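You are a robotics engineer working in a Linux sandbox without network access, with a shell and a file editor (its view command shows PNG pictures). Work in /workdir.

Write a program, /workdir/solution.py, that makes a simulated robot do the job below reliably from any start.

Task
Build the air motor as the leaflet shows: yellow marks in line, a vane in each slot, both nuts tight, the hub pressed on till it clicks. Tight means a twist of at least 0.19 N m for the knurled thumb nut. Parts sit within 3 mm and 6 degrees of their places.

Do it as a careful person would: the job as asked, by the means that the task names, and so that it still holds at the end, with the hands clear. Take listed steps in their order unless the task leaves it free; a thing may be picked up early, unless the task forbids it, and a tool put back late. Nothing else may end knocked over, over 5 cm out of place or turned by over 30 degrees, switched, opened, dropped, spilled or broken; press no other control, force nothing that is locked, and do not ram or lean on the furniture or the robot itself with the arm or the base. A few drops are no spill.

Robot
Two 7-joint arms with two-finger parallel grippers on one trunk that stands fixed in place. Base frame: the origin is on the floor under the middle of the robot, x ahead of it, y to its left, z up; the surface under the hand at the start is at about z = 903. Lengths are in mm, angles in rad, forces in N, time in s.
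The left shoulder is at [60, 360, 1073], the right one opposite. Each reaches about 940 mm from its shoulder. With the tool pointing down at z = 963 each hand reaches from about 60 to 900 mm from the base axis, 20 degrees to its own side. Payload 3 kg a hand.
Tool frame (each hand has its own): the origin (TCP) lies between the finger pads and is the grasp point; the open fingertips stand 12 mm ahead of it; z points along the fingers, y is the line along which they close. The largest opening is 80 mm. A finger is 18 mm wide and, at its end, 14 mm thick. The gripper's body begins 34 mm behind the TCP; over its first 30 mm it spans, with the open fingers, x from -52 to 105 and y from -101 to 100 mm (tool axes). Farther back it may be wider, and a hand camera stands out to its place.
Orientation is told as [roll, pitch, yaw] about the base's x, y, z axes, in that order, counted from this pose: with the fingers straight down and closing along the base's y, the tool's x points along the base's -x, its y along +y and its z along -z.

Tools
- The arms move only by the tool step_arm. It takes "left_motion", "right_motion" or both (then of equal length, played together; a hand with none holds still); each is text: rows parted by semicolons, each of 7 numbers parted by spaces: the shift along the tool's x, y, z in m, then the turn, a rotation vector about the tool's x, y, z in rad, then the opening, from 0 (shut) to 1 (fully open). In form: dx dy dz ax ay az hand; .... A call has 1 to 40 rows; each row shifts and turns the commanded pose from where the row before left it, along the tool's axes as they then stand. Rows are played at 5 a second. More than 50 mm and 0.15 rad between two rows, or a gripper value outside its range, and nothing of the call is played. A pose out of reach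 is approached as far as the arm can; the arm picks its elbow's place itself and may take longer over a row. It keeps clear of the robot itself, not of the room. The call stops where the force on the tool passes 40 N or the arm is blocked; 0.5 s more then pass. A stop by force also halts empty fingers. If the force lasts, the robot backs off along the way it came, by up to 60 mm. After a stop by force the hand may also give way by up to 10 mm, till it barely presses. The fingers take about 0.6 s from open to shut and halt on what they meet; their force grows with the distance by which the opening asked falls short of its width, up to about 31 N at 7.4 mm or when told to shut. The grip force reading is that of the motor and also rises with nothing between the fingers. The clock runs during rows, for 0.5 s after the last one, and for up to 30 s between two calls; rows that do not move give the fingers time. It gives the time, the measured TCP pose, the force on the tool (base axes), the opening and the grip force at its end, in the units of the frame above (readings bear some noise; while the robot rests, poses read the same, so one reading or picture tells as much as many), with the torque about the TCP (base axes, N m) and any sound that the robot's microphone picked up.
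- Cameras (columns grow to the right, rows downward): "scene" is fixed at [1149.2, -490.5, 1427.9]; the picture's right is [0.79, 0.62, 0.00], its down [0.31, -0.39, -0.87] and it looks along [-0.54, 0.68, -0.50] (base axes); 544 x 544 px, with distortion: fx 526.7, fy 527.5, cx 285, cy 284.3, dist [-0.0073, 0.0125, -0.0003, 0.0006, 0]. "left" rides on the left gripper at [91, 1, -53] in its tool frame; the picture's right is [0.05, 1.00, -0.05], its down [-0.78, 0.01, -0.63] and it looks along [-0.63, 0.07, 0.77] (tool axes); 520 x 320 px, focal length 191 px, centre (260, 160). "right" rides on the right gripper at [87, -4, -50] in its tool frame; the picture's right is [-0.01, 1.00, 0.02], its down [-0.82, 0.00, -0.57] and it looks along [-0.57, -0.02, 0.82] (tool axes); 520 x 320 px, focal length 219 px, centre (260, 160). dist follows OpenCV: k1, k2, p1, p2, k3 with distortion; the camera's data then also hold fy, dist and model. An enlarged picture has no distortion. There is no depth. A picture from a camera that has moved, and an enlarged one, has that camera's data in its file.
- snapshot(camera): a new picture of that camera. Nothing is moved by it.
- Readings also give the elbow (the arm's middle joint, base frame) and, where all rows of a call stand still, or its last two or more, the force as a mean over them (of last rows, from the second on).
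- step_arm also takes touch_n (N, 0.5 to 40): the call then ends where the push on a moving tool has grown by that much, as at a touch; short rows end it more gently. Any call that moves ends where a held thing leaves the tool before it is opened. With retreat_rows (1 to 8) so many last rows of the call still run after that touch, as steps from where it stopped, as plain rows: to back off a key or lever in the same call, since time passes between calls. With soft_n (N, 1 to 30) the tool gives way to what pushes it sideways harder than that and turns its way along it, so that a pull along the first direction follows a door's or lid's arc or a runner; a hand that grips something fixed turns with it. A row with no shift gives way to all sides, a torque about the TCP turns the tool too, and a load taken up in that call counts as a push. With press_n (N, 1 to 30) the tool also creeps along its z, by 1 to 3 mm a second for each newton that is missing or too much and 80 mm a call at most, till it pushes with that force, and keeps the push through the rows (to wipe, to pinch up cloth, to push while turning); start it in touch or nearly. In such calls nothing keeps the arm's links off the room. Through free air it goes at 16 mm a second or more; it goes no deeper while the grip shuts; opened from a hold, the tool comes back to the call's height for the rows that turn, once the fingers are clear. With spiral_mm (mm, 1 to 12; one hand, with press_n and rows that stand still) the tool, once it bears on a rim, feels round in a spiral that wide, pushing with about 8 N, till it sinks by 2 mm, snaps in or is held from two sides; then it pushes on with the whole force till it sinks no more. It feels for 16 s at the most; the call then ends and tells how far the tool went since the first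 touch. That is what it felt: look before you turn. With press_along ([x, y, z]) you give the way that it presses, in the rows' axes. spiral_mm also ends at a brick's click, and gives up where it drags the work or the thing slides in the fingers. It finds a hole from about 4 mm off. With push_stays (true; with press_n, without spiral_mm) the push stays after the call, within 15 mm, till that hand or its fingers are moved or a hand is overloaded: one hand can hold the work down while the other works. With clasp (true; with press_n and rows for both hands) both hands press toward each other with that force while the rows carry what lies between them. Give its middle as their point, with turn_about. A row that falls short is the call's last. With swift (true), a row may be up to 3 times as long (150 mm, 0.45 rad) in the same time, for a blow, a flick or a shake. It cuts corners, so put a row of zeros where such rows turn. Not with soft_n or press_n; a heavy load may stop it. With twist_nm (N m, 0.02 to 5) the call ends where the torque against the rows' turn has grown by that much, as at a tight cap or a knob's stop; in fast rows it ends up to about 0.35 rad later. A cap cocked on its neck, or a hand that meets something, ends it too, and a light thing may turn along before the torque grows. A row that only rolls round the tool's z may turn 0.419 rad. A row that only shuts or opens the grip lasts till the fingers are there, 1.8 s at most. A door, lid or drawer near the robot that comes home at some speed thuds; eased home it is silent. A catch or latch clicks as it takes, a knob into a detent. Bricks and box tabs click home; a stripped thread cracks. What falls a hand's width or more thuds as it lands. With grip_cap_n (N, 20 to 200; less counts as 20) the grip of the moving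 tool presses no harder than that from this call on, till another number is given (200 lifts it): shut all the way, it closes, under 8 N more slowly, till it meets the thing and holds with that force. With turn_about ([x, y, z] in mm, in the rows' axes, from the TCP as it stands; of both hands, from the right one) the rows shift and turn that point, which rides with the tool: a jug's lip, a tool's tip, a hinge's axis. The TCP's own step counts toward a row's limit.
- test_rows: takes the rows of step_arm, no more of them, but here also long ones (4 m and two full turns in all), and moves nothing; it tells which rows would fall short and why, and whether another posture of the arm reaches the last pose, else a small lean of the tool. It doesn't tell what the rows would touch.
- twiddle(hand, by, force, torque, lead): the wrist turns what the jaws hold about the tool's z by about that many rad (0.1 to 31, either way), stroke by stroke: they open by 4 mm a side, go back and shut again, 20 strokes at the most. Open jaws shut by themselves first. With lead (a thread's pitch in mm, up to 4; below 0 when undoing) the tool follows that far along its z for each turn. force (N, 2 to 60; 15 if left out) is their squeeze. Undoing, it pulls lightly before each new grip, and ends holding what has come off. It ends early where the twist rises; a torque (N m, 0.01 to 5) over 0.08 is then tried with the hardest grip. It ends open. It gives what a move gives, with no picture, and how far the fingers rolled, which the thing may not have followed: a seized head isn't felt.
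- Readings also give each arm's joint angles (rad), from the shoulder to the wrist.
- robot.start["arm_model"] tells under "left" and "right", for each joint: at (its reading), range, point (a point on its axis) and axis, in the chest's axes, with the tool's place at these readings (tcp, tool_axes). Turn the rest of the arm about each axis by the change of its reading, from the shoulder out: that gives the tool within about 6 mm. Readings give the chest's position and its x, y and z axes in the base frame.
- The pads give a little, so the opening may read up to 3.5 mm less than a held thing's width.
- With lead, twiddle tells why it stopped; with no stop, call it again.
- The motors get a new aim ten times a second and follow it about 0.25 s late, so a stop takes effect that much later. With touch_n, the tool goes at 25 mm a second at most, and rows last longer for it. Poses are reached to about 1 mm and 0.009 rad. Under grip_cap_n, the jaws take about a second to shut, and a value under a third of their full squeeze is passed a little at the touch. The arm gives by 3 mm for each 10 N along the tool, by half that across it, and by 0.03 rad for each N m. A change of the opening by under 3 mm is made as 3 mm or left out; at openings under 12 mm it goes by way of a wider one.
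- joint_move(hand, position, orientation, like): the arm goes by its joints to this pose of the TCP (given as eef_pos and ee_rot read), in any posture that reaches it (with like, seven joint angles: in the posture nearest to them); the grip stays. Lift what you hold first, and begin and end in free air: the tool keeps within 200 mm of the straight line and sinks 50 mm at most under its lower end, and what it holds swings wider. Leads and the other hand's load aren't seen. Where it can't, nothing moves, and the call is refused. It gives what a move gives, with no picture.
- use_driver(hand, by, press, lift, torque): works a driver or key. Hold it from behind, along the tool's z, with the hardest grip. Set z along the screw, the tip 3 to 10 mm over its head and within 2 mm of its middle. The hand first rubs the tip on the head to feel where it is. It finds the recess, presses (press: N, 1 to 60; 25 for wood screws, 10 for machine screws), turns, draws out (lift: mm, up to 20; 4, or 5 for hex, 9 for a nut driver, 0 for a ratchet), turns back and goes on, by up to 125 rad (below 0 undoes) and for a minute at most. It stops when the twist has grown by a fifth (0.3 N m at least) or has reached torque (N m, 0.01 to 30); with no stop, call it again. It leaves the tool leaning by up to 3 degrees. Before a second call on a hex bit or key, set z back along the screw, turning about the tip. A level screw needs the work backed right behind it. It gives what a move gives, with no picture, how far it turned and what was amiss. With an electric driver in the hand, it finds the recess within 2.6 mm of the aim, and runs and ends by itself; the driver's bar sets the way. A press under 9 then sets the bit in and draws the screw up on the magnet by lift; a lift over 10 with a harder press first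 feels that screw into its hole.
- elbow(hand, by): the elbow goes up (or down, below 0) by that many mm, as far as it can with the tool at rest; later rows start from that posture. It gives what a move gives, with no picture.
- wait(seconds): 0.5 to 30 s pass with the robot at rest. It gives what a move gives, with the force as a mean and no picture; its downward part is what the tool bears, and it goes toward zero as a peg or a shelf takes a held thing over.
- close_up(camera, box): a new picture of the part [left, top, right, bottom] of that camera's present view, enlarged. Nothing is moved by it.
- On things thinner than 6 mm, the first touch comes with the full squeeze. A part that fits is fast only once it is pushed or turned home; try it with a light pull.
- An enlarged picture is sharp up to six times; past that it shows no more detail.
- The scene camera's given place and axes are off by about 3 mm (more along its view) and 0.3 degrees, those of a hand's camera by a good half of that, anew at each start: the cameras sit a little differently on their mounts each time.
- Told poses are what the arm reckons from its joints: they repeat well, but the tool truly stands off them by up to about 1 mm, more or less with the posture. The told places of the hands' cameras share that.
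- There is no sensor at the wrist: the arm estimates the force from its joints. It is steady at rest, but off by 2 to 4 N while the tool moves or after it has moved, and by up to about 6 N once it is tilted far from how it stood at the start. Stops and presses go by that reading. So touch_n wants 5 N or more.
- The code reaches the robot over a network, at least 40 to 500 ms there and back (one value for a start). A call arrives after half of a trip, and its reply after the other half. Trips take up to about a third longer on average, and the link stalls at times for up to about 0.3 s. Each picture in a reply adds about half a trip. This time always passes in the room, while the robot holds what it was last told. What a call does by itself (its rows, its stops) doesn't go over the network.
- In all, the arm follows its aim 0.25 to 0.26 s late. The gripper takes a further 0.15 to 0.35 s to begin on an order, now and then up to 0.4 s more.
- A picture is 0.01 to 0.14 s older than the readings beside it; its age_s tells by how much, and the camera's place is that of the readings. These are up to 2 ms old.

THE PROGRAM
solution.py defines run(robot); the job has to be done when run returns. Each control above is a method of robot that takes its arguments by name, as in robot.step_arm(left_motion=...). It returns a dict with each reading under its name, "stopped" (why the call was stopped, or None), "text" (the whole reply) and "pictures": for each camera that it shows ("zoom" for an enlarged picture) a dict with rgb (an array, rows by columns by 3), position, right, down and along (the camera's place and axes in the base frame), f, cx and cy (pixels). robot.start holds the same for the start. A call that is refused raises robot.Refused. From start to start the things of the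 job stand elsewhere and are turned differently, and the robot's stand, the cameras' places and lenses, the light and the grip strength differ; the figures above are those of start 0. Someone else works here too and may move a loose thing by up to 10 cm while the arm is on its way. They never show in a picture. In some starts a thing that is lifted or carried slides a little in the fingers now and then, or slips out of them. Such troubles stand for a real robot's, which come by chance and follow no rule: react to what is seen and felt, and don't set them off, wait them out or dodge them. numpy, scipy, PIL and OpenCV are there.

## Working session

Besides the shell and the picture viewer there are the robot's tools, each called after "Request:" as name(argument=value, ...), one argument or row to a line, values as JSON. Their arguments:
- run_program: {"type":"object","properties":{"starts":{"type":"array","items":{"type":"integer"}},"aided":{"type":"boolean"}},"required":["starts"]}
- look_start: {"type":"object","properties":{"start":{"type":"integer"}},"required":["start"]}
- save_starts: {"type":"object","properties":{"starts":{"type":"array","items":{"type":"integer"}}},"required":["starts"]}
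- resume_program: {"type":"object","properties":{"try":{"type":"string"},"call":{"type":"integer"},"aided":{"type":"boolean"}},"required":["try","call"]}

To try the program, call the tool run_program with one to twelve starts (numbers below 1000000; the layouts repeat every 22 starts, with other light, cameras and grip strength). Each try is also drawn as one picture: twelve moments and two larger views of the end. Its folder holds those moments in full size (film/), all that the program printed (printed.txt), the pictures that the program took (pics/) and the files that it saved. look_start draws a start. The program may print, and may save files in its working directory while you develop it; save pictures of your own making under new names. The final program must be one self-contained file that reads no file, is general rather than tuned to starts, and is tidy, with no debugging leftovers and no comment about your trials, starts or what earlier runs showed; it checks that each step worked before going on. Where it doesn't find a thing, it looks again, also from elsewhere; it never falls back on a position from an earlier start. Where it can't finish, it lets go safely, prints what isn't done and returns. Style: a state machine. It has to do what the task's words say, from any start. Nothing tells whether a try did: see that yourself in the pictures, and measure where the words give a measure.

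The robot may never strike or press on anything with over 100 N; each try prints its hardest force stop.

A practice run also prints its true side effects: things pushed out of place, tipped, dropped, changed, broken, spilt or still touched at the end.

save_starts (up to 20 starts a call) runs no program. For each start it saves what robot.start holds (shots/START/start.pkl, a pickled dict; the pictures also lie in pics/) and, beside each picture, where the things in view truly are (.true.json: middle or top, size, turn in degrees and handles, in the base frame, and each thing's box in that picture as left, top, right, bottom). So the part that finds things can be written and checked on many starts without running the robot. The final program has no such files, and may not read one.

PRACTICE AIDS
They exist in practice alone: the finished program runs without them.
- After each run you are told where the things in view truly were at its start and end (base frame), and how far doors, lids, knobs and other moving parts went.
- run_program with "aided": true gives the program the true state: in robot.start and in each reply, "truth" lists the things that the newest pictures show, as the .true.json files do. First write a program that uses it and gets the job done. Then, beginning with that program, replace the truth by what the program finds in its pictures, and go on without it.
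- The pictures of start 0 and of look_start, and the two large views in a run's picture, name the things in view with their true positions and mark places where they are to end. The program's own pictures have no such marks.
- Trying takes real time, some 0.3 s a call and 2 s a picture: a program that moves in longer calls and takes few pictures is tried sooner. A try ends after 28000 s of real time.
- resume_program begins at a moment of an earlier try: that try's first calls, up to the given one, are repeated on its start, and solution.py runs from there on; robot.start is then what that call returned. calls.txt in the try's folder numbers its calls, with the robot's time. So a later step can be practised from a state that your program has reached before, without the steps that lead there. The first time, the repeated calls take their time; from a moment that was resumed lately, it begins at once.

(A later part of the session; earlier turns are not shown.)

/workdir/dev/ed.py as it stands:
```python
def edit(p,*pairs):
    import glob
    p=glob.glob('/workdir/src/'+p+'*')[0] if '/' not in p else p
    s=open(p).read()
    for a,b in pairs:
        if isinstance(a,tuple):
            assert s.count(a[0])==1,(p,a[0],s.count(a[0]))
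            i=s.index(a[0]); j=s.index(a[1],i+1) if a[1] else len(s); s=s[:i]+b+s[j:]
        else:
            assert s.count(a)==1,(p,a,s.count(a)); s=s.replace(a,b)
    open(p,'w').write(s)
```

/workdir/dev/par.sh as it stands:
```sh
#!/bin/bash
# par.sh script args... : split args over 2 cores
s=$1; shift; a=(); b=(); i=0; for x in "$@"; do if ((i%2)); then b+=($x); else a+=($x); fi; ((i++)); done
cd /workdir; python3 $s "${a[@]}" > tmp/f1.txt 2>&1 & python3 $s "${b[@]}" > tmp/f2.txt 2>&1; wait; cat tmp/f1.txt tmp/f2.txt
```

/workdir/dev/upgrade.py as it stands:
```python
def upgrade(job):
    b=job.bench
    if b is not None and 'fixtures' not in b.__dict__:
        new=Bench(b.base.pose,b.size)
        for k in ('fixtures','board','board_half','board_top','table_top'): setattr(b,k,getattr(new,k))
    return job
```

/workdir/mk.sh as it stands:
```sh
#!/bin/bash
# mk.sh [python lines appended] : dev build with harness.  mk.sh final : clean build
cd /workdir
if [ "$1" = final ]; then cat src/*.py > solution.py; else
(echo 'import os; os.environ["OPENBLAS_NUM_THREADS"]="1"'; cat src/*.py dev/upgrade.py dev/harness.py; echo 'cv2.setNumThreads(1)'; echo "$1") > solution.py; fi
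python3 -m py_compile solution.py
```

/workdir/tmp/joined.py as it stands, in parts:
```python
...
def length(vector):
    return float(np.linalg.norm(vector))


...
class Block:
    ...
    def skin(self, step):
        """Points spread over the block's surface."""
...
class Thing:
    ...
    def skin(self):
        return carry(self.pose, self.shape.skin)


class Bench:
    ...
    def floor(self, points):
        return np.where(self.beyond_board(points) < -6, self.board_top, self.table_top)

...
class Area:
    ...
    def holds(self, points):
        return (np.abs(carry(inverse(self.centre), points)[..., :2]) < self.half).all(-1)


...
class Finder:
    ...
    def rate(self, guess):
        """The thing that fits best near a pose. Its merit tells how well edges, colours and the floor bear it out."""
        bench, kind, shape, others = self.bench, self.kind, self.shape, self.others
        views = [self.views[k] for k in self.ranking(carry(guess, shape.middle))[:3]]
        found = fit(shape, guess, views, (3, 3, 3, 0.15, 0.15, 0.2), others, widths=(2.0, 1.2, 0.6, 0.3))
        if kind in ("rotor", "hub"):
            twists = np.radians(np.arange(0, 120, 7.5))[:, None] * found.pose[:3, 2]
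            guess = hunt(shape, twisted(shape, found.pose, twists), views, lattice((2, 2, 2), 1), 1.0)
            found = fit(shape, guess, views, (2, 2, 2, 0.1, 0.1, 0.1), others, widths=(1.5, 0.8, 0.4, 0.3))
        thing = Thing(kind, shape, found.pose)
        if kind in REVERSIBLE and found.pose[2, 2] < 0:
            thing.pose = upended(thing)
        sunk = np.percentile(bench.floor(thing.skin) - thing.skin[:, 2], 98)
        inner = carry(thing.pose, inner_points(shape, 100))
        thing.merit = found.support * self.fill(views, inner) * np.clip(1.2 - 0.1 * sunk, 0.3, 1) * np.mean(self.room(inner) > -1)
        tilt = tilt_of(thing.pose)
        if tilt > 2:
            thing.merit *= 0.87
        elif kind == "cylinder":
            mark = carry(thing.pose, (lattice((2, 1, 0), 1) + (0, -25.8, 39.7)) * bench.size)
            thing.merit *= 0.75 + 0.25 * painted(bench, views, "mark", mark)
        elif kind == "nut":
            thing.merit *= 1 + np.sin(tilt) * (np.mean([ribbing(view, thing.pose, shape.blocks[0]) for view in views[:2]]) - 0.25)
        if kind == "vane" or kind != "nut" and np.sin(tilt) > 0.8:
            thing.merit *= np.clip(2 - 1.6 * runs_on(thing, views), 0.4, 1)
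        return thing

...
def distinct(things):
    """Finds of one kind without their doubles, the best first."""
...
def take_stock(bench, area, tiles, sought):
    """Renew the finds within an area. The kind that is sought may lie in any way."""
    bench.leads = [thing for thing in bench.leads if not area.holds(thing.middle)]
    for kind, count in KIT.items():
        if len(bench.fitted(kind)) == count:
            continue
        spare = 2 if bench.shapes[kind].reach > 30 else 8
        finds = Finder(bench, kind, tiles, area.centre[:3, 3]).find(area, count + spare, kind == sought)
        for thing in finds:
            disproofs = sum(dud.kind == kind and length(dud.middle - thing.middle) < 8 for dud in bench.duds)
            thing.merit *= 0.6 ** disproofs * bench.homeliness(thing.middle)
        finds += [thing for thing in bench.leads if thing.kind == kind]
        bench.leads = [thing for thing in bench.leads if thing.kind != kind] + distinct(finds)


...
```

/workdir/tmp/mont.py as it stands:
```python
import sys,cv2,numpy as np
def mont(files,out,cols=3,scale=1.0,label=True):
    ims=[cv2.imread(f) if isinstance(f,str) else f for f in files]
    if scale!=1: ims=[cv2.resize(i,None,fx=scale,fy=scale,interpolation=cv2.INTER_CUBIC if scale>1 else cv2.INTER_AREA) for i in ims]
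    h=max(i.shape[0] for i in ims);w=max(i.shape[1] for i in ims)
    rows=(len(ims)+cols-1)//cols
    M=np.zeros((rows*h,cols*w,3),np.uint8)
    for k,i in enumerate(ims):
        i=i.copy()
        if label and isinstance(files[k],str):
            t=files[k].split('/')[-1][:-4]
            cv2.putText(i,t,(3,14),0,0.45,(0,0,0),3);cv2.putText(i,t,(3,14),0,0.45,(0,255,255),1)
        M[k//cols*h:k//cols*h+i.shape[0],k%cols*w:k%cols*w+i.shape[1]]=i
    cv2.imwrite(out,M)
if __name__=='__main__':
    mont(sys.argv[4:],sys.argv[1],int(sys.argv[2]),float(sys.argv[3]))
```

```bash
cd /workdir/dev && python3 - <<'E'
from ed import edit
edit('g_',("""        sunk = np.percentile(bench.floor(thing.skin) - thing.skin[:, 2], 98)
""","""        sunk = np.percentile(bench.floor(thing.skin) - thing.skin[:, 2], 98) - length(views[0].eye - thing.middle) / 85
"""),("np.clip(1.2 - 0.1 * sunk, 0.3, 1)","np.clip(1 - 0.1 * sunk, 0.3, 1)"),
("""        spare = 2 if bench.shapes[kind].reach > 30 else 8
""","""        duds = [dud for dud in bench.duds if dud.kind == kind and area.holds(dud.middle)]
        spare = 8 + len(distinct(duds)) if kind == sought else 2 if bench.shapes[kind].reach > 30 else 8
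"""),
("sum(dud.kind == kind and length(dud.middle - thing.middle) < 8 for dud in bench.duds)","sum(length(dud.middle - thing.middle) < 8 for dud in duds)"))
E
cd ..; head -3 runs/042_start2350/calls.txt; tail -3 runs/042_start2350/calls.txt; ./mk.sh "MAXWALL=1800; MAXCALLS=220; RESUME=('042_start2350','64_plan'); STOP=('inspect','cylinder')"
```

```text
1 2.3 s step_arm
2 2.6 s close_up
3 5.5 s step_arm
189 446.7 s close_up
190 451.3 s step_arm
191 451.6 s close_up
```

Request:
resume_program(
  try="042_start2350",
  call=191,
)

```text
start 2350: the program ran to its end; ended at 564 s after 34 calls; force stops 0; side effects: none; picture: runs/043_start2350/film.png
truly, at the start (base frame, mm): ball bearing middle [627.0, -61.0, 922.0], turned -94.0 degrees; ball bearing middle [631.0, 8.0, 922.0], turned -94.0 degrees; slotted rotor middle [644.0, 70.0, 950.0], turned -94.0 degrees; red motor cylinder middle [806.0, -13.0, 931.0], turned -56.0 degrees; rotor vane middle [618.0, -100.0, 931.0], turned 74.0 degrees; rotor vane middle [606.0, -190.0, 931.0], turned 85.0 degrees; rotor vane middle [623.0, -230.0, 931.0], turned 91.0 degrees; rotor vane middle [619.0, -279.0, 931.0], turned 97.0 degrees; motor end plate middle [750.0, -373.0, 924.0], turned -89.0 degrees; knurled thumb nut middle [818.0, -348.0, 910.0], turned -43.0 degrees; knurled thumb nut middle [579.0, -231.0, 919.0], turned 90.0 degrees; orange drive hub middle [587.0, -123.0, 922.0], turned 62.0 degrees; vice jaw middle [535.0, -625.0, 969.0], slid to 0.0 (shut 0.0, open 80.0); vice screw bar middle [460.0, -620.0, 946.0], turned to 0.0 degrees (shut 0.0, open 200.0); motor leaflet middle [721.0, 364.0, 1032.0], turned -93.0 degrees; motor kit board middle [697.0, -195.0, 911.0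], turned -94.0 degrees
truly, at the end (base frame, mm): ball bearing middle [728.0, -197.0, 939.0], turned -90.0 degrees; ball bearing middle [631.0, 8.0, 922.0], turned -151.0 degrees; slotted rotor middle [727.0, -197.0, 975.0], turned 132.0 degrees; red motor cylinder middle [806.0, -13.0, 931.0], turned -56.0 degrees; rotor vane middle [618.0, -100.0, 931.0], turned 74.0 degrees; rotor vane middle [606.0, -190.0, 931.0], turned 85.0 degrees; rotor vane middle [623.0, -230.0, 931.0], turned 91.0 degrees; rotor vane middle [619.0, -279.0, 931.0], turned 97.0 degrees; motor end plate middle [750.0, -373.0, 924.0], turned -89.0 degrees; knurled thumb nut middle [579.0, -231.0, 919.0], turned 90.0 degrees; orange drive hub middle [589.0, -122.0, 922.0], turned 24.0 degrees; air motor base middle [727.0, -197.0, 960.0], turned -94.0 degrees; motor kit board middle [698.0, -195.0, 911.0], turned -94.0 degrees; short air tube middle [923.0, -195.0, 905.0], turned 80.0 degrees; open-ended two-port block middle [968.0, -74.0, 913.0], turned -26.0 degrees; pipe plug middle [855.0, 102.0, 905.0], turned -88.0 degrees
truly, parts that move: vice jaw slides from 0 (shut) to 80 (open) mm: 0 at the start, 0 to 0 on the way, 0 at the end; vice screw bar turns from 0 (shut) to 200 (open) degrees: 0 at the start, 0 to 0 on the way, 0 at the end
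todo 10 calls 98 cpu 24 MB 279
```

```bash
cd /workdir; ./mk.sh final; grep -v '^  #' runs/043_start2350/log.txt | cut -c1-200 | grep -v 'plan .*None'; grep '^  #' runs/043_start2350/log.txt | cut -c1-170 | head -12; cd runs/043_start2350/fits; python3 ../../../tmp/mont.py ../../../tmp/m.png 3 0.7 $(ls | head -9)
```

```text
== plan (rotor) call 64 cpu 1
  plan 0.4s right cost 0.11 grip 0.00 at[-0.    0.   65.03] z[ 0.  0. -1.] pick 0.05 z[-0. -0. -1.] x[-0.9  -0.44  0.  ]
  plan 0.4s right cost 7.76 grip 4.00 at[19.3  -0.   26.88] z[-1.  0. -0.] pick 1.43 z[ 0.03  0.34 -0.94] x[-0.07 -0.94 -0.34]
  plan 0.2s right cost 7.18 grip 4.00 at[19.3  -0.   26.88] z[-1.  0. -0.] pick 1.43 z[ 0.03  0.34 -0.94] x[-0.07 -0.94 -0.34]
  plan 0.2s right cost 7.22 grip 4.00 at[19.3  -0.   26.88] z[-1.  0. -0.] pick 1.43 z[ 0.03  0.34 -0.94] x[-0.07 -0.94 -0.34]
  plan 0.2s right cost 7.17 grip 4.00 at[19.3  -0.   26.88] z[-1.  0. -0.] pick 1.43 z[ 0.03  0.34 -0.94] x[-0.07 -0.94 -0.34]
== grasp (rotor) call 64 cpu 11
  fit001 grasp ['rotor'] sup 0.67 d[0.32 0.15 0.22] r[ 0.48  0.18 -0.29] at[740.26 103.98 919.36] tilt 90.1
  left grasp 0.3
  fit002 measure_held ['rotor'] sup 0.85 d[ 2.45  0.03 -1.19] r[-0.8   6.99 -1.28] at[740.71 101.1  954.99] tilt 89.6
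  fit003 measure_held ['rotor'] sup 0.93 d[ 2.24 -0.54 -1.37] r[-0.95 -6.07 -1.23] at[740.66 101.14 954.98] tilt 89.5
  fit004 measure_held ['rotor'] sup 0.93 d[-0.16  0.03 -0.04] r[-0.91 -1.94 -1.28] at[740.71 100.98 955.03] tilt 89.6
== carry (rotor) call 71 cpu 12
  fit005 measure_held ['rotor'] sup 0.72 d[-0.11 -0.13  0.05] r[ 0.55 -0.34  0.45] at[ 611.03 -418.24  952.43] tilt 90.5
  fit006 measure_held ['rotor'] sup 0.67 d[ 0.08 -0.2  -0.31] r[ 0.26 -1.08  0.56] at[ 610.94 -418.14  952.56] tilt 90.5
== set_down (rotor) call 74 cpu 12
  left lay_down -0.4
== inspect (rotor) call 77 cpu 12
  found rotor 5s 0.74 [ 612. -419.  931.] t90
  fit007 INSPECT rotor 0.74
== plan (rotor) call 81 cpu 19
  plan 0.5s right cost 4.16 grip 0.00 at[-2.12  0.   64.15] z[ 0.71  0.   -0.71] pick 2.22 z[-0.68 -0.18 -0.71] x[-0.69 -0.18  0.7 ]
== grasp (rotor) call 81 cpu 20
  fit008 grasp ['rotor'] sup 0.78 d[0.59 0.17 0.16] r[ 0.02  0.04 -0.03] at[ 612.38 -419.06  931.64] tilt 89.8
  left grasp -0.4
  fit009 measure_held ['rotor'] sup 0.81 d[ 0.86 -0.14 -0.09] r[-0.06  0.08 -0.08] at[ 612.62 -419.73  967.05] tilt 89.8
  fit010 measure_held ['rotor'] sup 0.81 d[0.19 0.06 0.24] r[-0.03 -0.22 -0.06] at[ 612.63 -419.73  967.09] tilt 89.8
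  fit011 measure_held ['rotor'] sup 0.81 d[0.19 0.06 0.24] r[-0.03 -0.22 -0.06] at[ 612.63 -419.73  967.09] tilt 89.8
== carry (rotor) call 87 cpu 21
  fit012 measure_held ['rotor'] sup 0.80 d[ 0.21 -0.02 -0.33] r[ 0.05 -1.05  0.14] at[ 726.02 -196.83  993.63] tilt 1.0
  fit013 measure_held ['rotor'] sup 0.80 d[ 0.21 -0.02 -0.33] r[ 0.05 -1.05  0.14] at[ 726.02 -196.83  993.63] tilt 1.0
== insert (rotor) call 89 cpu 22
  fit014 sight_motor ['base'] sup 0.76 d[-0.63 -0.93 -0.7 ] r[ 0.  -0.  -0.1] at[ 726.46 -198.02  961.36] tilt 0.0
  left insert 0.4
== check (rotor) call 94 cpu 22
  fit015 sight_motor ['base'] sup 0.79 d[0.19 0.18 1.38] r[0.   0.   0.14] at[ 726.65 -197.84  962.74] tilt 0.0
  fit016 check ['rotor'] sup 0.76 d[-0.03 -0.2  -0.27] r[-0.01 -0.02  0.49] at[ 726.62 -198.04  976.46] tilt 0.0
CHECK rotor sup 0.76 paint 1.00 [-0.04 -0.19 -0.27] tilt 0.0
== inspect (cylinder) call 98 cpu 24
Not done: cylinder, vane 1, vane 2, vane 3, vane 4, end plate, upper bearing, nut 1, nut 2, hub
  #65 470s step l 37r  p[ 400.3  449.5 1290.6] F[-0.3 -0.5 -0.3] T[-0.02  0.05 -0.04] w79.6 g0 q[-0.04  2.08 -0.24] 
  #66 479s step r 38r  p[751.4  96.5 971.8] F[ 0.7 -0.5 -0.4] T[-0.18  0.08  0.23] w53.0 g0 q[ 0.25  0.87 -1.01] 
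  #68 483s step r 14r {'touch_n': 8.0} p[752.3  96.3 937.8] F[0.2 0.2 0.2] T[-0.15 -0.03  0.19] w53.0 g0 q[ 0.26  0.92 -1.03] 
  #69 485s step r 4r  p[752.3  96.3 937.7] F[ 0.7  1.5 -0.5] T[-0.18 -0.1   0.09] w39.0 g37 q[ 0.25  0.92 -1.02] 
  #70 487s step r 7r  p[752.2  96.4 972.3] F[-1.7 -1.6 -2.1] T[ 0.04 -0.22  0.12] w39.0 g37 q[ 0.26  0.88 -1.01] 
  #72 497s step r 40r  p[ 600.6 -424.9  970.2] F[-0.7  0.  -2. ] T[-0.09 -0.03  0.13] w39.0 g38 q[-0.33  2.15  1.07] 
  #73 498s step r 1r  p[ 600.8 -424.9  970.5] F[-1.1 -0.4 -2.2] T[-0.07 -0.1   0.08] w39.0 g37 q[-0.33  2.15  1.07] 
  #75 502s step r 9r {'touch_n': 8.0} p[ 601.  -424.9  950. ] F[-1.2 -0.1 -3.2] T[-0.2  -0.24  0.11] w39.0 g37 q[-0.32  2.17  1.05] 
  #76 503s step r 2r  p[ 600.9 -424.9  950. ] F[-0.1  0.3  0.7] T[-0.3  -0.08  0.03] w45.0 g0 q[-0.32  2.17  1.05] 
  #77 506s step r 8r  p[ 600.5 -425.2  995.6] F[ 1.6 -0.6 -1.2] T[-0.13  0.27  0.11] w45.0 g0 q[-0.33  2.14  1.09] 
  #78 509s step r 7r  p[ 551.8 -464.7 1029.3] F[ 1.   0.4 -1.1] T[-0.23  0.22  0.11] w80.0 g0 q[-0.35  2.29  1.12] 
  #80 515s step r 19r  p[ 658.7 -477.4 1029.8] F[-0.6 -1.5  1.5] T[-0.11 -0.03 -0.05] w80.0 g0 q[-0.36  1.89 -0.53] 
```

View /workdir/tmp/m.png

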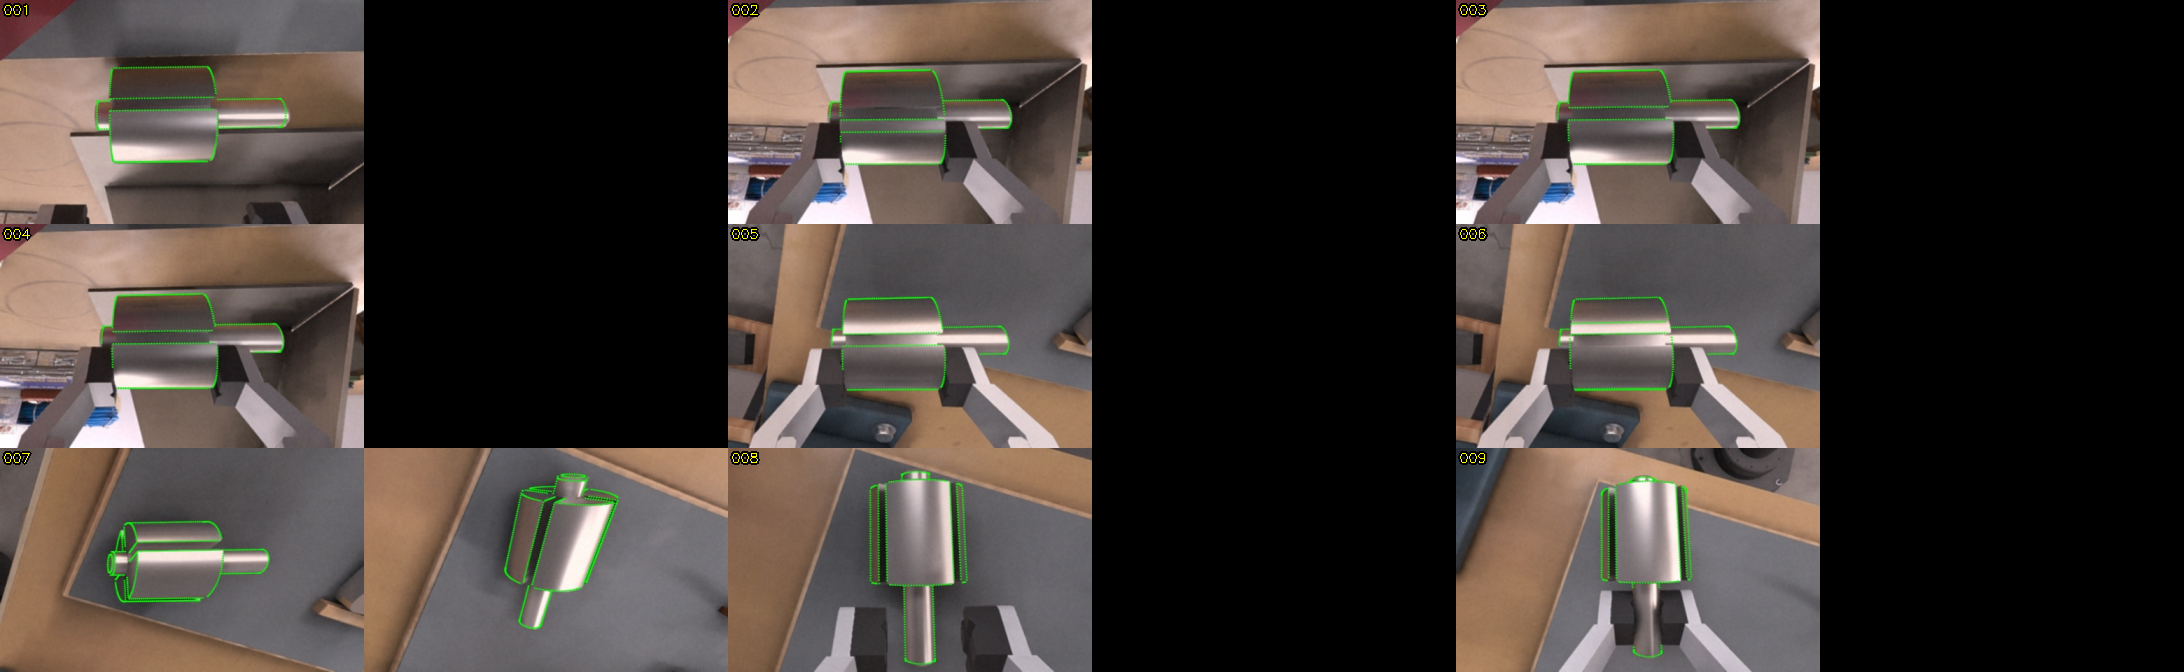

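```bash
cd /workdir; cp -r src tmp/src_ctx12a; time KINDS=vane,nut timeout 570 dev/par.sh dev/droptest.py $(seq 600 679); pkill -f droptest; cat tmp/f1.txt tmp/f2.txt | wc -l
```

```text
614 L20 vane 4 [-30  -9  88] t0:l1>BAD 2s
636 L20 vane 2 [ -2 -35  34] NONE 5s
674 L14 vane 2 [  -3 -120    6] NONE 9s
3
real	5m40.600s
user	9m54.242s
sys	0m2.139s
```

```bash
cd /workdir; ./mk.sh final; cat src/a_geometry.py; python3 - <<'E'
import ast,re,collections
s=open('solution.py').read(); t=ast.parse(s)
names=collections.Counter(re.findall(r'[A-Za-z_]\w*',s))
print([n for n,c in names.items() if c==1 and any(isinstance(x,(ast.FunctionDef,ast.ClassDef)) and x.name==n or isinstance(x,ast.Name) and isinstance(x.ctx,ast.Store) and x.id==n or isinstance(x,ast.Attribute) and isinstance(x.ctx,ast.Store) and x.attr==n or isinstance(x,ast.alias) and (x.asname or x.name)==n for x in ast.walk(t))])
for f in ast.walk(t):
    if isinstance(f,ast.FunctionDef):
        st={x.id for x in ast.walk(f) if isinstance(x,ast.Name) and isinstance(x.ctx,ast.Store)}|{a.arg for a in f.args.args}
        ld={x.id for x in ast.walk(f) if isinstance(x,ast.Name) and isinstance(x.ctx,ast.Load)}
        if st-ld-{'_','self'}: print(f.name,st-ld-{'_','self'})
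print(max(map(len,s.splitlines())))
E
```

```text
import itertools
from collections import Counter
from copy import copy
from dataclasses import dataclass
from enum import Enum, auto
from functools import lru_cache

import cv2
import numpy as np
from numpy.linalg import inv as inverse
from scipy import ndimage
from scipy.spatial import cKDTree
from scipy.spatial.transform import Rotation

# ---------------------------------------------------------------- poses

UP = np.array([0.0, 0.0, 1.0])


def shift(x=0.0, y=0.0, z=0.0):
    pose = np.eye(4)
    pose[:3, 3] = x, y, z
    return pose


def turn(x=0.0, y=0.0, z=0.0):
    """The pose that turns by the rotation vector (x, y, z)."""
    pose = np.eye(4)
    pose[:3, :3] = cv2.Rodrigues(np.array([x, y, z], float))[0]
    return pose


def carry(pose, points):
    return np.asarray(points, float) @ pose[:3, :3].T + pose[:3, 3]


def raised(pose, height):
    return shift(z=height) @ pose


def placed(pose, point):
    """The same orientation at another place."""
    out = pose.copy()
    out[:3, 3] = point
    return out


def turned(pose, vector, about=None):
    """The pose turned by a rotation vector in base axes, about a point or its own origin."""
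    about = pose[:3, 3] if about is None else np.asarray(about, float)
    return shift(*about) @ turn(*vector) @ shift(*-about) @ pose


def turn_between(start, end):
    """The rotation vector, in base axes, from one pose to another."""
    return Rotation.from_matrix(end[:3, :3] @ start[:3, :3].T).as_rotvec()


def steps_between(start, end, pace, swing):
    """Poses up to the end, at most pace mm and swing rad apart."""
    way, twist = (end - start)[:3, 3], turn_between(start, end)
    count = int(max(length(way) / pace, length(twist) / swing)) + 1
    return [shift(*way * share) @ turned(start, twist * share) for share in np.arange(1, count + 1) / count]


def length(vector):
    return float(np.linalg.norm(vector))


def gap(one, other):
    """How far apart two poses are, in mm at a hand's breadth from their origins."""
    return length((one - other)[:3, 3]) + 100 * length(turn_between(one, other))


def level_gap(one, other):
    """How far apart the origins of two poses are, seen from above."""
    return length((one - other)[:2, 3])


def unit(vectors):
    return vectors / (np.linalg.norm(vectors, axis=-1, keepdims=True) + 1e-12)


def tilt_of(pose):
    return np.arccos(np.clip(pose[..., 2, 2], -1, 1))


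def yaw_of(vector):
    return float(np.arctan2(vector[1], vector[0]))


def wrapped(angle, period=2 * np.pi):
    return (angle + period / 2) % period - period / 2


def spread_over(low, high, step):
    return np.linspace(low, high, int(np.ceil((high - low) / step)) + 1)


def lattice(half_sizes, step):
    """The points of a grid round the origin."""
    lines = [np.arange(-int(half / step), int(half / step) + 1) * float(step) for half in half_sizes]
    return np.stack(np.meshgrid(*lines, indexing="ij"), -1).reshape(-1, len(lines))


def spins(count):
    return np.array([turn(z=2 * np.pi * k / count) for k in range(count)])


DOWN = turn(y=np.pi)

# ---------------------------------------------------------------- shapes


class Block:
    """A box with rounded upright corners; with full rounding, a cylinder."""

    def __init__(self, half_x, half_y, low, high, radius=0.0, at=(0.0, 0.0), yaw=0.0):
        self.half = np.array([half_x, half_y], float)
        self.low, self.high, self.radius, self.at, self.yaw = low, high, radius, np.array(at), yaw
        self.pose = turn(z=yaw) @ shift(*at)
        signs = np.array([[1, 1], [-1, 1], [-1, -1], [1, -1]])
        corners = np.unique(signs * (self.half - radius), axis=0)
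        self.corners = carry(self.pose, np.c_[corners, np.zeros(len(corners))])
        angles = yaw + np.linspace(0, 2 * np.pi, 24 if radius else 4, endpoint=False)
        sides = np.c_[np.cos(angles), np.sin(angles), 0 * angles]
        self.normals = np.vstack([sides, UP, -UP])
        self.offsets = np.r_[(sides @ self.corners.T).max(1) + 0.99 * radius, high, -low]

    def scaled(self, size):
        return Block(*self.half * size, self.low * size, self.high * size, self.radius * size, self.at * size, self.yaw)

    def hides(self, points, eye, margin):
        """Which of the points the block, grown by margin, hides from the eye."""
        outside = points @ self.normals.T - self.offsets - margin
        rate = (eye - points) @ self.normals.T + 1e-9
        crossing = -outside / rate
        enter = np.where(rate < 0, crossing, 0).max(1)
        leave = np.where(rate > 0, crossing, 1).min(1)
        return np.maximum(enter, 0) < np.minimum(leave, 1)

    def distance(self, points):
        local = carry(inverse(self.pose), points)
        over = np.abs(local[..., :2]) - self.half + self.radius
        side = np.linalg.norm(np.maximum(over, 0), axis=-1) + np.minimum(over.max(-1), 0) - self.radius
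        end = np.maximum(self.low - local[..., 2], local[..., 2] - self.high)
        return np.hypot(np.maximum(side, 0), np.maximum(end, 0)) + np.minimum(np.maximum(side, end), 0)

    def rim(self, z):
        """The outline at one height, as a polyline."""
        inner, points = self.half - self.radius, []
        for k, sign in enumerate(([1, 1], [-1, 1], [-1, -1], [1, -1])):
            angles = (k + np.linspace(0, 1, 13)) * np.pi / 2
            points.append(sign * inner + self.radius * np.c_[np.cos(angles), np.sin(angles)])
        points = np.vstack(points + [points[0][:1]])
        return carry(self.pose, np.c_[points, np.full(len(points), z)])

    def skin(self, step):
        """Points spread over the block's surface."""
        face = np.array(list(itertools.product(*(spread_over(-half, half, step) for half in self.half), [self.low])))
        face = carry(self.pose, face)
        face = face[self.distance(face) < 1e-6]
        wall = along(self.rim(0), step)[0]
        return np.vstack([face, face + (self.high - self.low) * UP,
                          *(wall + z * UP for z in spread_over(self.low, self.high, step))])

    def flanks(self, eye, step):
        """Points on the upright edges and outlines that the eye sees."""
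        feet = self.corners
        if self.radius:
            away = (eye - feet) * [1, 1, 0]
            cos = np.minimum(self.radius / (np.linalg.norm(away, axis=1, keepdims=True) + 1e-9), 1)
            ahead = unit(away)
            across = ahead[:, [1, 0, 2]] * [-1, 1, 0] * np.sqrt(1 - cos ** 2)
            feet = np.vstack([feet + self.radius * (ahead * cos + side * across) for side in (-1, 1)])
        count = max(1, int((self.high - self.low) / step + 0.37))
        heights = self.low + (np.arange(count) + 0.5) / count * (self.high - self.low)
        return (feet[:, None] + heights[:, None] * UP).reshape(-1, 3)


def rod(radius, low, high, at=(0.0, 0.0)):
    return Block(radius, radius, low, high, radius, at)


def ring(radius, z, at=(0.0, 0.0), start=0.0, end=2 * np.pi):
    angles = np.linspace(start, end, 73)
    return np.c_[at[0] + radius * np.cos(angles), at[1] + radius * np.sin(angles), np.full(73, z)]


def along(line, step):
    """Evenly spread points of a polyline, and its direction at each."""
    line = np.asarray(line, float)
    run = np.r_[0, np.cumsum(np.linalg.norm(np.diff(line, axis=0), axis=1))]
    count = max(1, int(run[-1] / step + 0.37))
    marks = (np.arange(count) + 0.5) / count * run[-1]
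    before, after = (np.column_stack([np.interp(marks + d, run, c) for c in line.T]) for d in (-0.05, 0.05))
    return (before + after) / 2, unit(after - before)


class Shape:
    """A part: blocks for its bulk and polylines for the edges that pictures show of it."""

    def __init__(self, blocks, lines=(), step=3.0):
        self.blocks, self.lines = blocks, lines
        self.height = max(block.high for block in blocks)
        self.middle = np.array([0, 0, self.height / 2])
        skin = np.vstack([block.skin(step) for block in blocks])
        self.skin = skin[np.sum([block.distance(skin) < 0.01 for block in blocks], axis=0) < 2]
        self.reach = float(np.linalg.norm(self.skin - self.middle, axis=1).max())
        self.sampled = {}

    def hides(self, points, eye, margin):
        return np.any([block.hides(points, eye, margin) for block in self.blocks], axis=0)

    def all_edges(self, eye, step):
        if step not in self.sampled:
            self.sampled[step] = [np.vstack(a) for a in zip(*(along(line, step) for line in self.lines))]
        points, ways = self.sampled[step]
        flanks = np.vstack([block.flanks(eye, step) for block in self.blocks])
        return np.vstack([points, flanks]), np.vstack([ways, np.tile(UP, (len(flanks), 1))])

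    def edges(self, eye, step):
        """Points and directions of the edges in sight of an eye, all in the shape's frame."""
        points, ways = self.all_edges(eye, step)
        seen = ~self.hides(points, eye, -0.1)
        return points[seen], ways[seen]
['inspect', 'turn_rotor', 'grasp', 'set_down', 'insert', 'tighten', 'recover', 'withdraw']
134
```

```bash
cd /workdir; python3 - <<'E'
p='src/a_geometry.py'; s=open(p).read()
doc='''"""Build the air motor as the leaflet shows.

The job is a state machine (Assembly, at the end of this file):

    RISE -> FIND_BASE -> SURVEY                       see the motor's base, the loose parts and the clutter
    INSPECT -> PLAN -> GRASP -> CARRY -> INSERT       for each part, in the leaflet's order
            -> PRESS or TIGHTEN -> CHECK              go on only when the part is seen in its place
    WITHDRAW -> END                                   take the hands clear and tell what is not done

PLAN may first have an empty slot turned within reach (TURN_ROTOR), or a part set down to be taken anew (SET_DOWN).
Any setback leads to RECOVER, which frees the hand and has the part looked for again.

Parts are found and measured by fitting the edges of their shapes to the hand cameras' pictures.
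Poses are 4 x 4 matrices in the base frame; lengths are in mm, angles in rad, forces in N and torques in N m.
"""

'''
open(p,'w').write(doc+s)
E
./mk.sh final; md5sum solution.py; cp solution.py tmp/solution_ctx12a.py; rm -rf tmp/src_ctx12a; cp -r src tmp/src_ctx12a
```

```text
ae6d21a4056674d6fb636541d5f5046d  solution.py
```

Request:
run_program(
  starts=[2332,2333,2335,2345,2347,2352],
)

```text
start 2332: the program ran to its end; ended at 1626 s after 673 calls; force stops 1, the hardest at 44 N; side effects: none; picture: runs/044_start2332/film.png
truly, at the start (base frame, mm): ball bearing middle [606.0, 150.0, 924.0], turned -91.0 degrees; ball bearing middle [607.0, 215.0, 924.0], turned -91.0 degrees; slotted rotor middle [853.0, 79.0, 922.0], turned 138.0 degrees; red motor cylinder middle [705.0, 268.0, 933.0], turned 13.0 degrees; rotor vane middle [597.0, 108.0, 932.0], turned 106.0 degrees; rotor vane middle [597.0, 68.0, 932.0], turned 82.0 degrees; rotor vane middle [618.0, 29.0, 932.0], turned 104.0 degrees; rotor vane middle [612.0, -17.0, 932.0], turned 84.0 degrees; motor end plate middle [737.0, -138.0, 926.0], turned -37.0 degrees; knurled thumb nut middle [572.0, 77.0, 922.0], turned 76.0 degrees; knurled thumb nut middle [553.0, -21.0, 911.0], turned -24.0 degrees; orange drive hub middle [747.0, 180.0, 924.0], turned 39.0 degrees; vice jaw middle [537.0, -410.0, 972.0], slid to 0.0 (shut 0.0, open 80.0); vice screw bar middle [462.0, -409.0, 949.0], turned to 0.0 degrees (shut 0.0, open 200.0); air motor base middle [706.0, 28.0, 960.0], turned -91.0 degrees; motor leaflet middle [672.0, 584.0, 1036.0], turned -96.0 degrees
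truly, at the end (base frame, mm): ball bearing middle [707.0, 28.0, 940.0], turned 121.0 degrees; ball bearing middle [707.0, 28.0, 989.0], turned -101.0 degrees; slotted rotor middle [707.0, 28.0, 974.0], turned -95.0 degrees; red motor cylinder middle [707.0, 28.0, 962.0], turned -91.0 degrees; rotor vane middle [708.0, 43.0, 962.0], turned -96.0 degrees; rotor vane middle [694.0, 29.0, 962.0], turned -7.0 degrees; rotor vane middle [706.0, 15.0, 962.0], turned 84.0 degrees; rotor vane middle [721.0, 27.0, 962.0], turned 176.0 degrees; motor end plate middle [707.0, 28.0, 987.0], turned 89.0 degrees; knurled thumb nut middle [707.0, 65.0, 1001.0], turned -4.0 degrees; knurled thumb nut middle [706.0, -9.0, 1001.0], turned -42.0 degrees; orange drive hub middle [707.0, 28.0, 1011.0], turned -101.0 degrees; vice jaw middle [537.0, -410.0, 972.0], slid to 0.0 (shut 0.0, open 80.0); vice screw bar middle [462.0, -409.0, 949.0], turned to 0.0 degrees (shut 0.0, open 200.0); motor leaflet middle [672.0, 584.0, 1036.0], turned -96.0 degrees
truly, parts that move: vice jaw slides from 0 (shut) to 80 (open) mm: 0 at the start, 0 to 0 on the way, 0 at the end; vice screw bar turns from 0 (shut) to 200 (open) degrees: 0 at the start, 0 to 0 on the way, 0 at the end
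The air motor is built.

start 2333: the program ran to its end; ended at 1216 s after 484 calls; force stops 1, the hardest at 41 N; side effects: none; picture: runs/044_start2333/film.png
truly, at the start (base frame, mm): ball bearing middle [630.0, -93.0, 915.0], turned -101.0 degrees; ball bearing middle [643.0, -27.0, 915.0], turned -101.0 degrees; slotted rotor middle [804.0, -77.0, 942.0], turned 20.0 degrees; red motor cylinder middle [793.0, -8.0, 924.0], turned 24.0 degrees; rotor vane middle [594.0, -153.0, 923.0], turned 79.0 degrees; rotor vane middle [595.0, -181.0, 923.0], turned 72.0 degrees; rotor vane middle [602.0, -236.0, 923.0], turned 79.0 degrees; rotor vane middle [571.0, -293.0, 923.0], turned 92.0 degrees; motor end plate middle [697.0, -422.0, 918.0], turned -101.0 degrees; knurled thumb nut middle [588.0, -444.0, 912.0], turned -173.0 degrees; knurled thumb nut middle [544.0, -408.0, 912.0], turned -28.0 degrees; orange drive hub middle [743.0, -119.0, 915.0], turned -143.0 degrees; vice screw bar middle [391.0, -621.0, 939.0], turned to 0.0 degrees (shut 0.0, open 200.0); vice jaw middle [465.0, -635.0, 962.0], slid to 0.0 (shut 0.0, open 80.0)
truly, at the end (base frame, mm): ball bearing middle [711.0, -234.0, 931.0], turned -101.0 degrees; ball bearing middle [711.0, -235.0, 982.0], turned -135.0 degrees; slotted rotor middle [711.0, -235.0, 966.0], turned -102.0 degrees; red motor cylinder middle [711.0, -235.0, 954.0], turned -101.0 degrees; rotor vane middle [714.0, -220.0, 954.0], turned 76.0 degrees; rotor vane middle [698.0, -232.0, 954.0], turned 167.0 degrees; rotor vane middle [708.0, -247.0, 954.0], turned -104.0 degrees; rotor vane middle [725.0, -237.0, 954.0], turned -12.0 degrees; motor end plate middle [711.0, -235.0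, 979.0], turned -101.0 degrees; knurled thumb nut middle [718.0, -197.0, 993.0], turned -79.0 degrees; knurled thumb nut middle [703.0, -272.0, 993.0], turned 67.0 degrees; orange drive hub middle [711.0, -235.0, 1004.0], turned 150.0 degrees; vice jaw middle [465.0, -635.0, 962.0], slid to 0.0 (shut 0.0, open 80.0); vice screw bar middle [391.0, -621.0, 939.0], turned to 0.0 degrees (shut 0.0, open 200.0)
truly, parts that move: vice screw bar turns from 0 (shut) to 200 (open) degrees: 0 at the start, 0 to 0 on the way, 0 at the end; vice jaw slides from 0 (shut) to 80 (open) mm: 0 at the start, 0 to 0 on the way, 0 at the end
The air motor is built.

start 2335: the program ran to its end; ended at 1313 s after 526 calls; force stops 0; side effects: none; picture: runs/044_start2335/film.png
truly, at the start (base frame, mm): ball bearing middle [661.0, 247.0, 919.0], turned -78.0 degrees; ball bearing middle [648.0, 312.0, 919.0], turned -78.0 degrees; slotted rotor middle [701.0, 355.0, 946.0], turned -46.0 degrees; red motor cylinder middle [811.0, 350.0, 928.0], turned -166.0 degrees; rotor vane middle [664.0, 209.0, 927.0], turned 119.0 degrees; rotor vane middle [675.0, 170.0, 927.0], turned 102.0 degrees; rotor vane middle [705.0, 106.0, 927.0], turned 95.0 degrees; rotor vane middle [683.0, 68.0, 927.0], turned 86.0 degrees; motor end plate middle [852.0, -40.0, 922.0], turned 101.0 degrees; knurled thumb nut middle [666.0, 118.0, 916.0], turned -50.0 degrees; knurled thumb nut middle [749.0, -102.0, 916.0], turned 71.0 degrees; orange drive hub middle [895.0, 15.0, 919.0], turned -22.0 degrees; vice jaw middle [716.0, -316.0, 966.0], slid to 0.0 (shut 0.0, open 80.0); vice screw bar middle [643.0, -331.0, 943.0], turned to 0.0 degrees (shut 0.0, open 200.0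); motor leaflet middle [643.0, 621.0, 1030.0], turned -79.0 degrees
truly, at the end (base frame, mm): ball bearing middle [789.0, 148.0, 935.0], turned -66.0 degrees; ball bearing middle [789.0, 147.0, 985.0], turned -86.0 degrees; slotted rotor middle [789.0, 148.0, 969.0], turned 13.0 degrees; red motor cylinder middle [789.0, 148.0, 958.0], turned -78.0 degrees; rotor vane middle [803.0, 151.0, 957.0], turned -167.0 degrees; rotor vane middle [776.0, 145.0, 957.0], turned 15.0 degrees; rotor vane middle [786.0, 161.0, 957.0], turned -75.0 degrees; rotor vane middle [792.0, 133.0, 957.0], turned 105.0 degrees; motor end plate middle [789.0, 148.0, 983.0], turned 102.0 degrees; knurled thumb nut middle [781.0, 185.0, 996.0], turned -59.0 degrees; knurled thumb nut middle [796.0, 111.0, 996.0], turned 24.0 degrees; orange drive hub middle [789.0, 148.0, 1007.0], turned -169.0 degrees; motor leaflet middle [643.0, 621.0, 1030.0], turned -79.0 degrees; vice screw bar middle [643.0, -331.0, 943.0], turned to 0.0 degrees (shut 0.0, open 200.0)
truly, parts that move: vice jaw slides from 0 (shut) to 80 (open) mm: 0 at the start, 0 to 0 on the way, 0 at the end; vice screw bar turns from 0 (shut) to 200 (open) degrees: 0 at the start, 0 to 0 on the way, 0 at the end
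The air motor is built.

start 2345: the program ran to its end; ended at 1696 s after 649 calls; force stops 1, the hardest at 40 N; side effects: none; picture: runs/044_start2345/film.png
truly, at the start (base frame, mm): ball bearing middle [677.0, 143.0, 916.0], turned -81.0 degrees; ball bearing middle [667.0, 209.0, 916.0], turned -132.0 degrees; slotted rotor middle [843.0, 251.0, 943.0], turned -60.0 degrees; red motor cylinder middle [722.0, 275.0, 925.0], turned -161.0 degrees; rotor vane middle [698.0, 98.0, 924.0], turned 87.0 degrees; rotor vane middle [678.0, 36.0, 924.0], turned 111.0 degrees; rotor vane middle [710.0, 14.0, 924.0], turned 89.0 degrees; rotor vane middle [712.0, -20.0, 924.0], turned 89.0 degrees; motor end plate middle [855.0, -145.0, 919.0], turned 106.0 degrees; knurled thumb nut middle [803.0, 170.0, 913.0], turned -5.0 degrees; knurled thumb nut middle [732.0, -217.0, 913.0], turned -104.0 degrees; orange drive hub middle [652.0, -101.0, 905.0], turned -169.0 degrees; motor kit board middle [770.0, 34.0, 905.0], turned -81.0 degrees; air motor base middle [798.0, 38.0, 952.0], turned -81.0 degrees
truly, at the end (base frame, mm): ball bearing middle [799.0, 38.0, 932.0], turned -120.0 degrees; ball bearing middle [798.0, 38.0, 982.0], turned -94.0 degrees; slotted rotor middle [798.0, 38.0, 966.0], turned 80.0 degrees; red motor cylinder middle [798.0, 39.0, 955.0], turned -81.0 degrees; rotor vane middle [801.0, 54.0, 954.0], turned -102.0 degrees; rotor vane middle [812.0, 36.0, 954.0], turned 170.0 degrees; rotor vane middle [796.0, 26.0, 954.0], turned -100.0 degrees; rotor vane middle [786.0, 40.0, 954.0], turned 170.0 degrees; motor end plate middle [799.0, 38.0, 980.0], turned -81.0 degrees; knurled thumb nut middle [793.0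, 76.0, 993.0], turned 15.0 degrees; knurled thumb nut middle [804.0, 1.0, 993.0], turned 23.0 degrees; orange drive hub middle [798.0, 38.0, 1004.0], turned -22.0 degrees; vice screw bar middle [629.0, -433.0, 940.0], turned to 0.0 degrees (shut 0.0, open 200.0); motor leaflet middle [682.0, 577.0, 1027.0], turned -78.0 degrees; vice jaw middle [703.0, -421.0, 963.0], slid to 0.0 (shut 0.0, open 80.0)
truly, parts that move: vice screw bar turns from 0 (shut) to 200 (open) degrees: 0 at the start, 0 to 0 on the way, 0 at the end; vice jaw slides from 0 (shut) to 80 (open) mm: 0 at the start, 0 to 0 on the way, 0 at the end
The air motor is built.

start 2347: the program ran to its end; ended at 1537 s after 652 calls; force stops 0; side effects: none; picture: runs/044_start2347/film.png
truly, at the start (base frame, mm): ball bearing middle [713.0, -93.0, 912.0], turned -100.0 degrees; ball bearing middle [725.0, -27.0, 912.0], turned -100.0 degrees; slotted rotor middle [782.0, -50.0, 939.0], turned -116.0 degrees; red motor cylinder middle [875.0, -91.0, 921.0], turned 3.0 degrees; rotor vane middle [677.0, -150.0, 920.0], turned 89.0 degrees; rotor vane middle [714.0, -178.0, 920.0], turned 64.0 degrees; rotor vane middle [672.0, -242.0, 920.0], turned 90.0 degrees; rotor vane middle [669.0, -293.0, 920.0], turned 84.0 degrees; motor end plate middle [785.0, -419.0, 916.0], turned -100.0 degrees; knurled thumb nut middle [712.0, -324.0, 909.0], turned -167.0 degrees; knurled thumb nut middle [686.0, -448.0, 909.0], turned 83.0 degrees; orange drive hub middle [678.0, -496.0, 901.0], turned 172.0 degrees; vice screw bar middle [481.0, -623.0, 936.0], turned to 0.0 degrees (shut 0.0, open 200.0); vice jaw middle [555.0, -637.0, 959.0], slid to 0.0 (shut 0.0, open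 80.0); motor leaflet middle [861.0, 309.0, 1023.0], turned -99.0 degrees; motor kit board middle [766.0, -227.0, 901.0], turned -100.0 degrees
truly, at the end (base frame, mm): ball bearing middle [796.0, -233.0, 979.0], turned -100.0 degrees; slotted rotor middle [796.0, -233.0, 962.0], turned -6.0 degrees; red motor cylinder middle [795.0, -232.0, 951.0], turned -100.0 degrees; motor end plate middle [796.0, -232.0, 976.0], turned -100.0 degrees; knurled thumb nut middle [789.0, -270.0, 990.0], turned 119.0 degrees; knurled thumb nut middle [802.0, -195.0, 990.0], turned 37.0 degrees; orange drive hub middle [796.0, -233.0, 1001.0], turned -140.0 degrees; vice screw bar middle [481.0, -623.0, 936.0], turned to 0.0 degrees (shut 0.0, open 200.0); vice jaw middle [555.0, -637.0, 959.0], slid to 0.0 (shut 0.0, open 80.0)
truly, parts that move: vice screw bar turns from 0 (shut) to 200 (open) degrees: 0 at the start, 0 to 0 on the way, 0 at the end; vice jaw slides from 0 (shut) to 80 (open) mm: 0 at the start, 0 to 0 on the way, 0 at the end
Setback in CARRY: the right arm was stopped in row 13 (right hand): the held thing left the tool; the commanded pose is now the measured one
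Setback in CARRY: the right arm was stopped in row 6 (right hand): the held thing left the tool; the commanded pose is now the measured one
Setback in CARRY: the right arm was stopped in row 7 (right hand): the held thing left the tool; the commanded pose is now the measured one
The air motor is built.

start 2352: the program ran to its end; ended at 1453 s after 532 calls; force stops 1, the hardest at 41 N; side effects: none; picture: runs/044_start2352/film.png
truly, at the start (base frame, mm): ball bearing middle [634.0, 168.0, 923.0], turned -116.0 degrees; ball bearing middle [627.0, 236.0, 923.0], turned -84.0 degrees; slotted rotor middle [625.0, -30.0, 951.0], turned 123.0 degrees; red motor cylinder middle [794.0, 267.0, 932.0], turned -99.0 degrees; rotor vane middle [656.0, 98.0, 931.0], turned 85.0 degrees; rotor vane middle [628.0, 55.0, 931.0], turned 107.0 degrees; rotor vane middle [659.0, 32.0, 931.0], turned 116.0 degrees; rotor vane middle [646.0, -43.0, 931.0], turned 105.0 degrees; motor end plate middle [799.0, -132.0, 926.0], turned -84.0 degrees; knurled thumb nut middle [714.0, -198.0, 920.0], turned 176.0 degrees; knurled thumb nut middle [676.0, -217.0, 920.0], turned 145.0 degrees; orange drive hub middle [685.0, -118.0, 923.0], turned -104.0 degrees; vice jaw middle [639.0, -402.0, 970.0], slid to 0.0 (shut 0.0, open 80.0); vice screw bar middle [565.0, -410.0, 947.0], turned to 0.0 degrees (shut 0.0, open 200.0); motor leaflet middle [639.0, 580.0, 1033.0], turned -86.0 degrees; motor kit board middle [725.0, 50.0, 912.0], turned -84.0 degrees
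truly, at the end (base frame, mm): ball bearing middle [757.0, 53.0, 939.0], turned -122.0 degrees; ball bearing middle [757.0, 53.0, 991.0], turned -88.0 degrees; slotted rotor middle [757.0, 53.0, 975.0], turned -173.0 degrees; red motor cylinder middle [757.0, 54.0, 963.0], turned -84.0 degrees; rotor vane middle [744.0, 52.0, 962.0], turned 9.0 degrees; rotor vane middle [759.0, 38.0, 962.0], turned -81.0 degrees; rotor vane middle [755.0, 66.0, 962.0], turned -81.0 degrees; motor end plate middle [757.0, 53.0, 989.0], turned -84.0 degrees; knurled thumb nut middle [761.0, 15.0, 1003.0], turned 144.0 degrees; knurled thumb nut middle [752.0, 92.0, 1003.0], turned 114.0 degrees; orange drive hub middle [757.0, 53.0, 1014.0], turned 156.0 degrees; vice screw bar middle [565.0, -410.0, 947.0], turned to 0.0 degrees (shut 0.0, open 200.0); vice jaw middle [639.0, -402.0, 970.0], slid to 0.0 (shut 0.0, open 80.0); motor leaflet middle [639.0, 580.0, 1033.0], turned -86.0 degrees
truly, parts that move: vice jaw slides from 0 (shut) to 80 (open) mm: 0 at the start, 0 to 0 on the way, 0 at the end; vice screw bar turns from 0 (shut) to 200 (open) degrees: 0 at the start, 0 to 0 on the way, 0 at the end
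The air motor is built.
```

```bash
cd /workdir; md5sum solution.py tmp/solution_ctx12a.py
cat > dev/slotpics.py <<'E'
"""last close views of the open cylinder (before the end plate) and the last two pictures of clean-build runs"""
import sys,glob,os,cv2,numpy as np
rows=[]
for run in sys.argv[1:]:
    F=sorted(glob.glob(f'/workdir/runs/{run}/pics/*_zoom.png'),key=lambda f:int(os.path.basename(f).split('_')[0]))
    def red(f):
        im=cv2.imread(f)[90:230,150:370].astype(float)+3; b,g,r=im.transpose(2,0,1)
        return np.mean((r>1.7*g)&(g<1.35*b))
    R=np.array([red(f) for f in F])
    k=[i for i in range(len(F)-1) if R[i]>.2 and R[i+1]>.2][-1]
    ims=[]
    for f in F[k],F[k+1],F[-2],F[-1]:
        im=cv2.imread(f)[:,60:460].copy(); cv2.putText(im,run[-4:]+' '+os.path.basename(f)[:3],(4,18),0,.55,(0,255,255),2); ims.append(im)
    rows.append(np.hstack(ims))
cv2.imwrite('/workdir/tmp/slots.png',np.vstack(rows))
E
python3 dev/slotpics.py 044_start2347 044_start2352 044_start2332 044_start2345
```

```text
ae6d21a4056674d6fb636541d5f5046d  solution.py
ae6d21a4056674d6fb636541d5f5046d  tmp/solution_ctx12a.pyTraceback (most recent call last):
  File "/workdir/dev/slotpics.py", line 10, in <module>
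    k=[i for i in range(len(F)-1) if R[i]>.2 and R[i+1]>.2][-1]
      ~~~~~~~~~~~~~~~~~~~~~~~~~~~~~~~~~~~~~~~~~~~~~~~~~~~~~^^^^
IndexError: list index out of range
```

View /workdir/tmp/slots.png

```text
The path /workdir/tmp/slots.png does not exist. Please provide a valid path.
```

```bash
cd /workdir; python3 - <<'E'
import glob,os,cv2,numpy as np
for run in '044_start2347','044_start2352':
    F=sorted(glob.glob(f'/workdir/runs/{run}/pics/*_zoom.png'),key=lambda f:int(os.path.basename(f).split('_')[0]))
    def red(f):
        im=cv2.imread(f)[90:230,150:370].astype(float)+3; b,g,r=im.transpose(2,0,1)
        return np.mean((r>1.8*g))
    print(run,len(F),' '.join(f"{os.path.basename(f)[:3]}:{red(f)*100:.0f}" for f in F if red(f)>.12))
E
```

```text
044_start2347 183 056:16 057:22 167:41 169:40 172:35 176:49 178:48 179:86 186:41 188:32 195:38 209:29 216:30 218:66 225:45 229:27 273:31 280:27 282:67 288:36 293:27 299:17 319:30 325:30 327:66 329:65 335:31 337:60 343:45 348:27 373:31 380:27 382:67 422:21 655:18 657:24 659:13 665:13 686:22 690:19 694:29 696:33
044_start2352 143 033:17 134:52 137:58 140:42 144:55 146:55 147:100 155:57 157:47 164:42 168:28 178:29 185:49 187:67 194:42 199:34 209:28 215:49 218:66 224:49 229:29 255:35 262:49 264:67 275:67 279:32 289:27 295:49 297:67 313:26 314:39 545:46 547:45 550:53 554:26 557:26 562:42 564:42 569:59 573:57 575:57 583:14 586:13
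```

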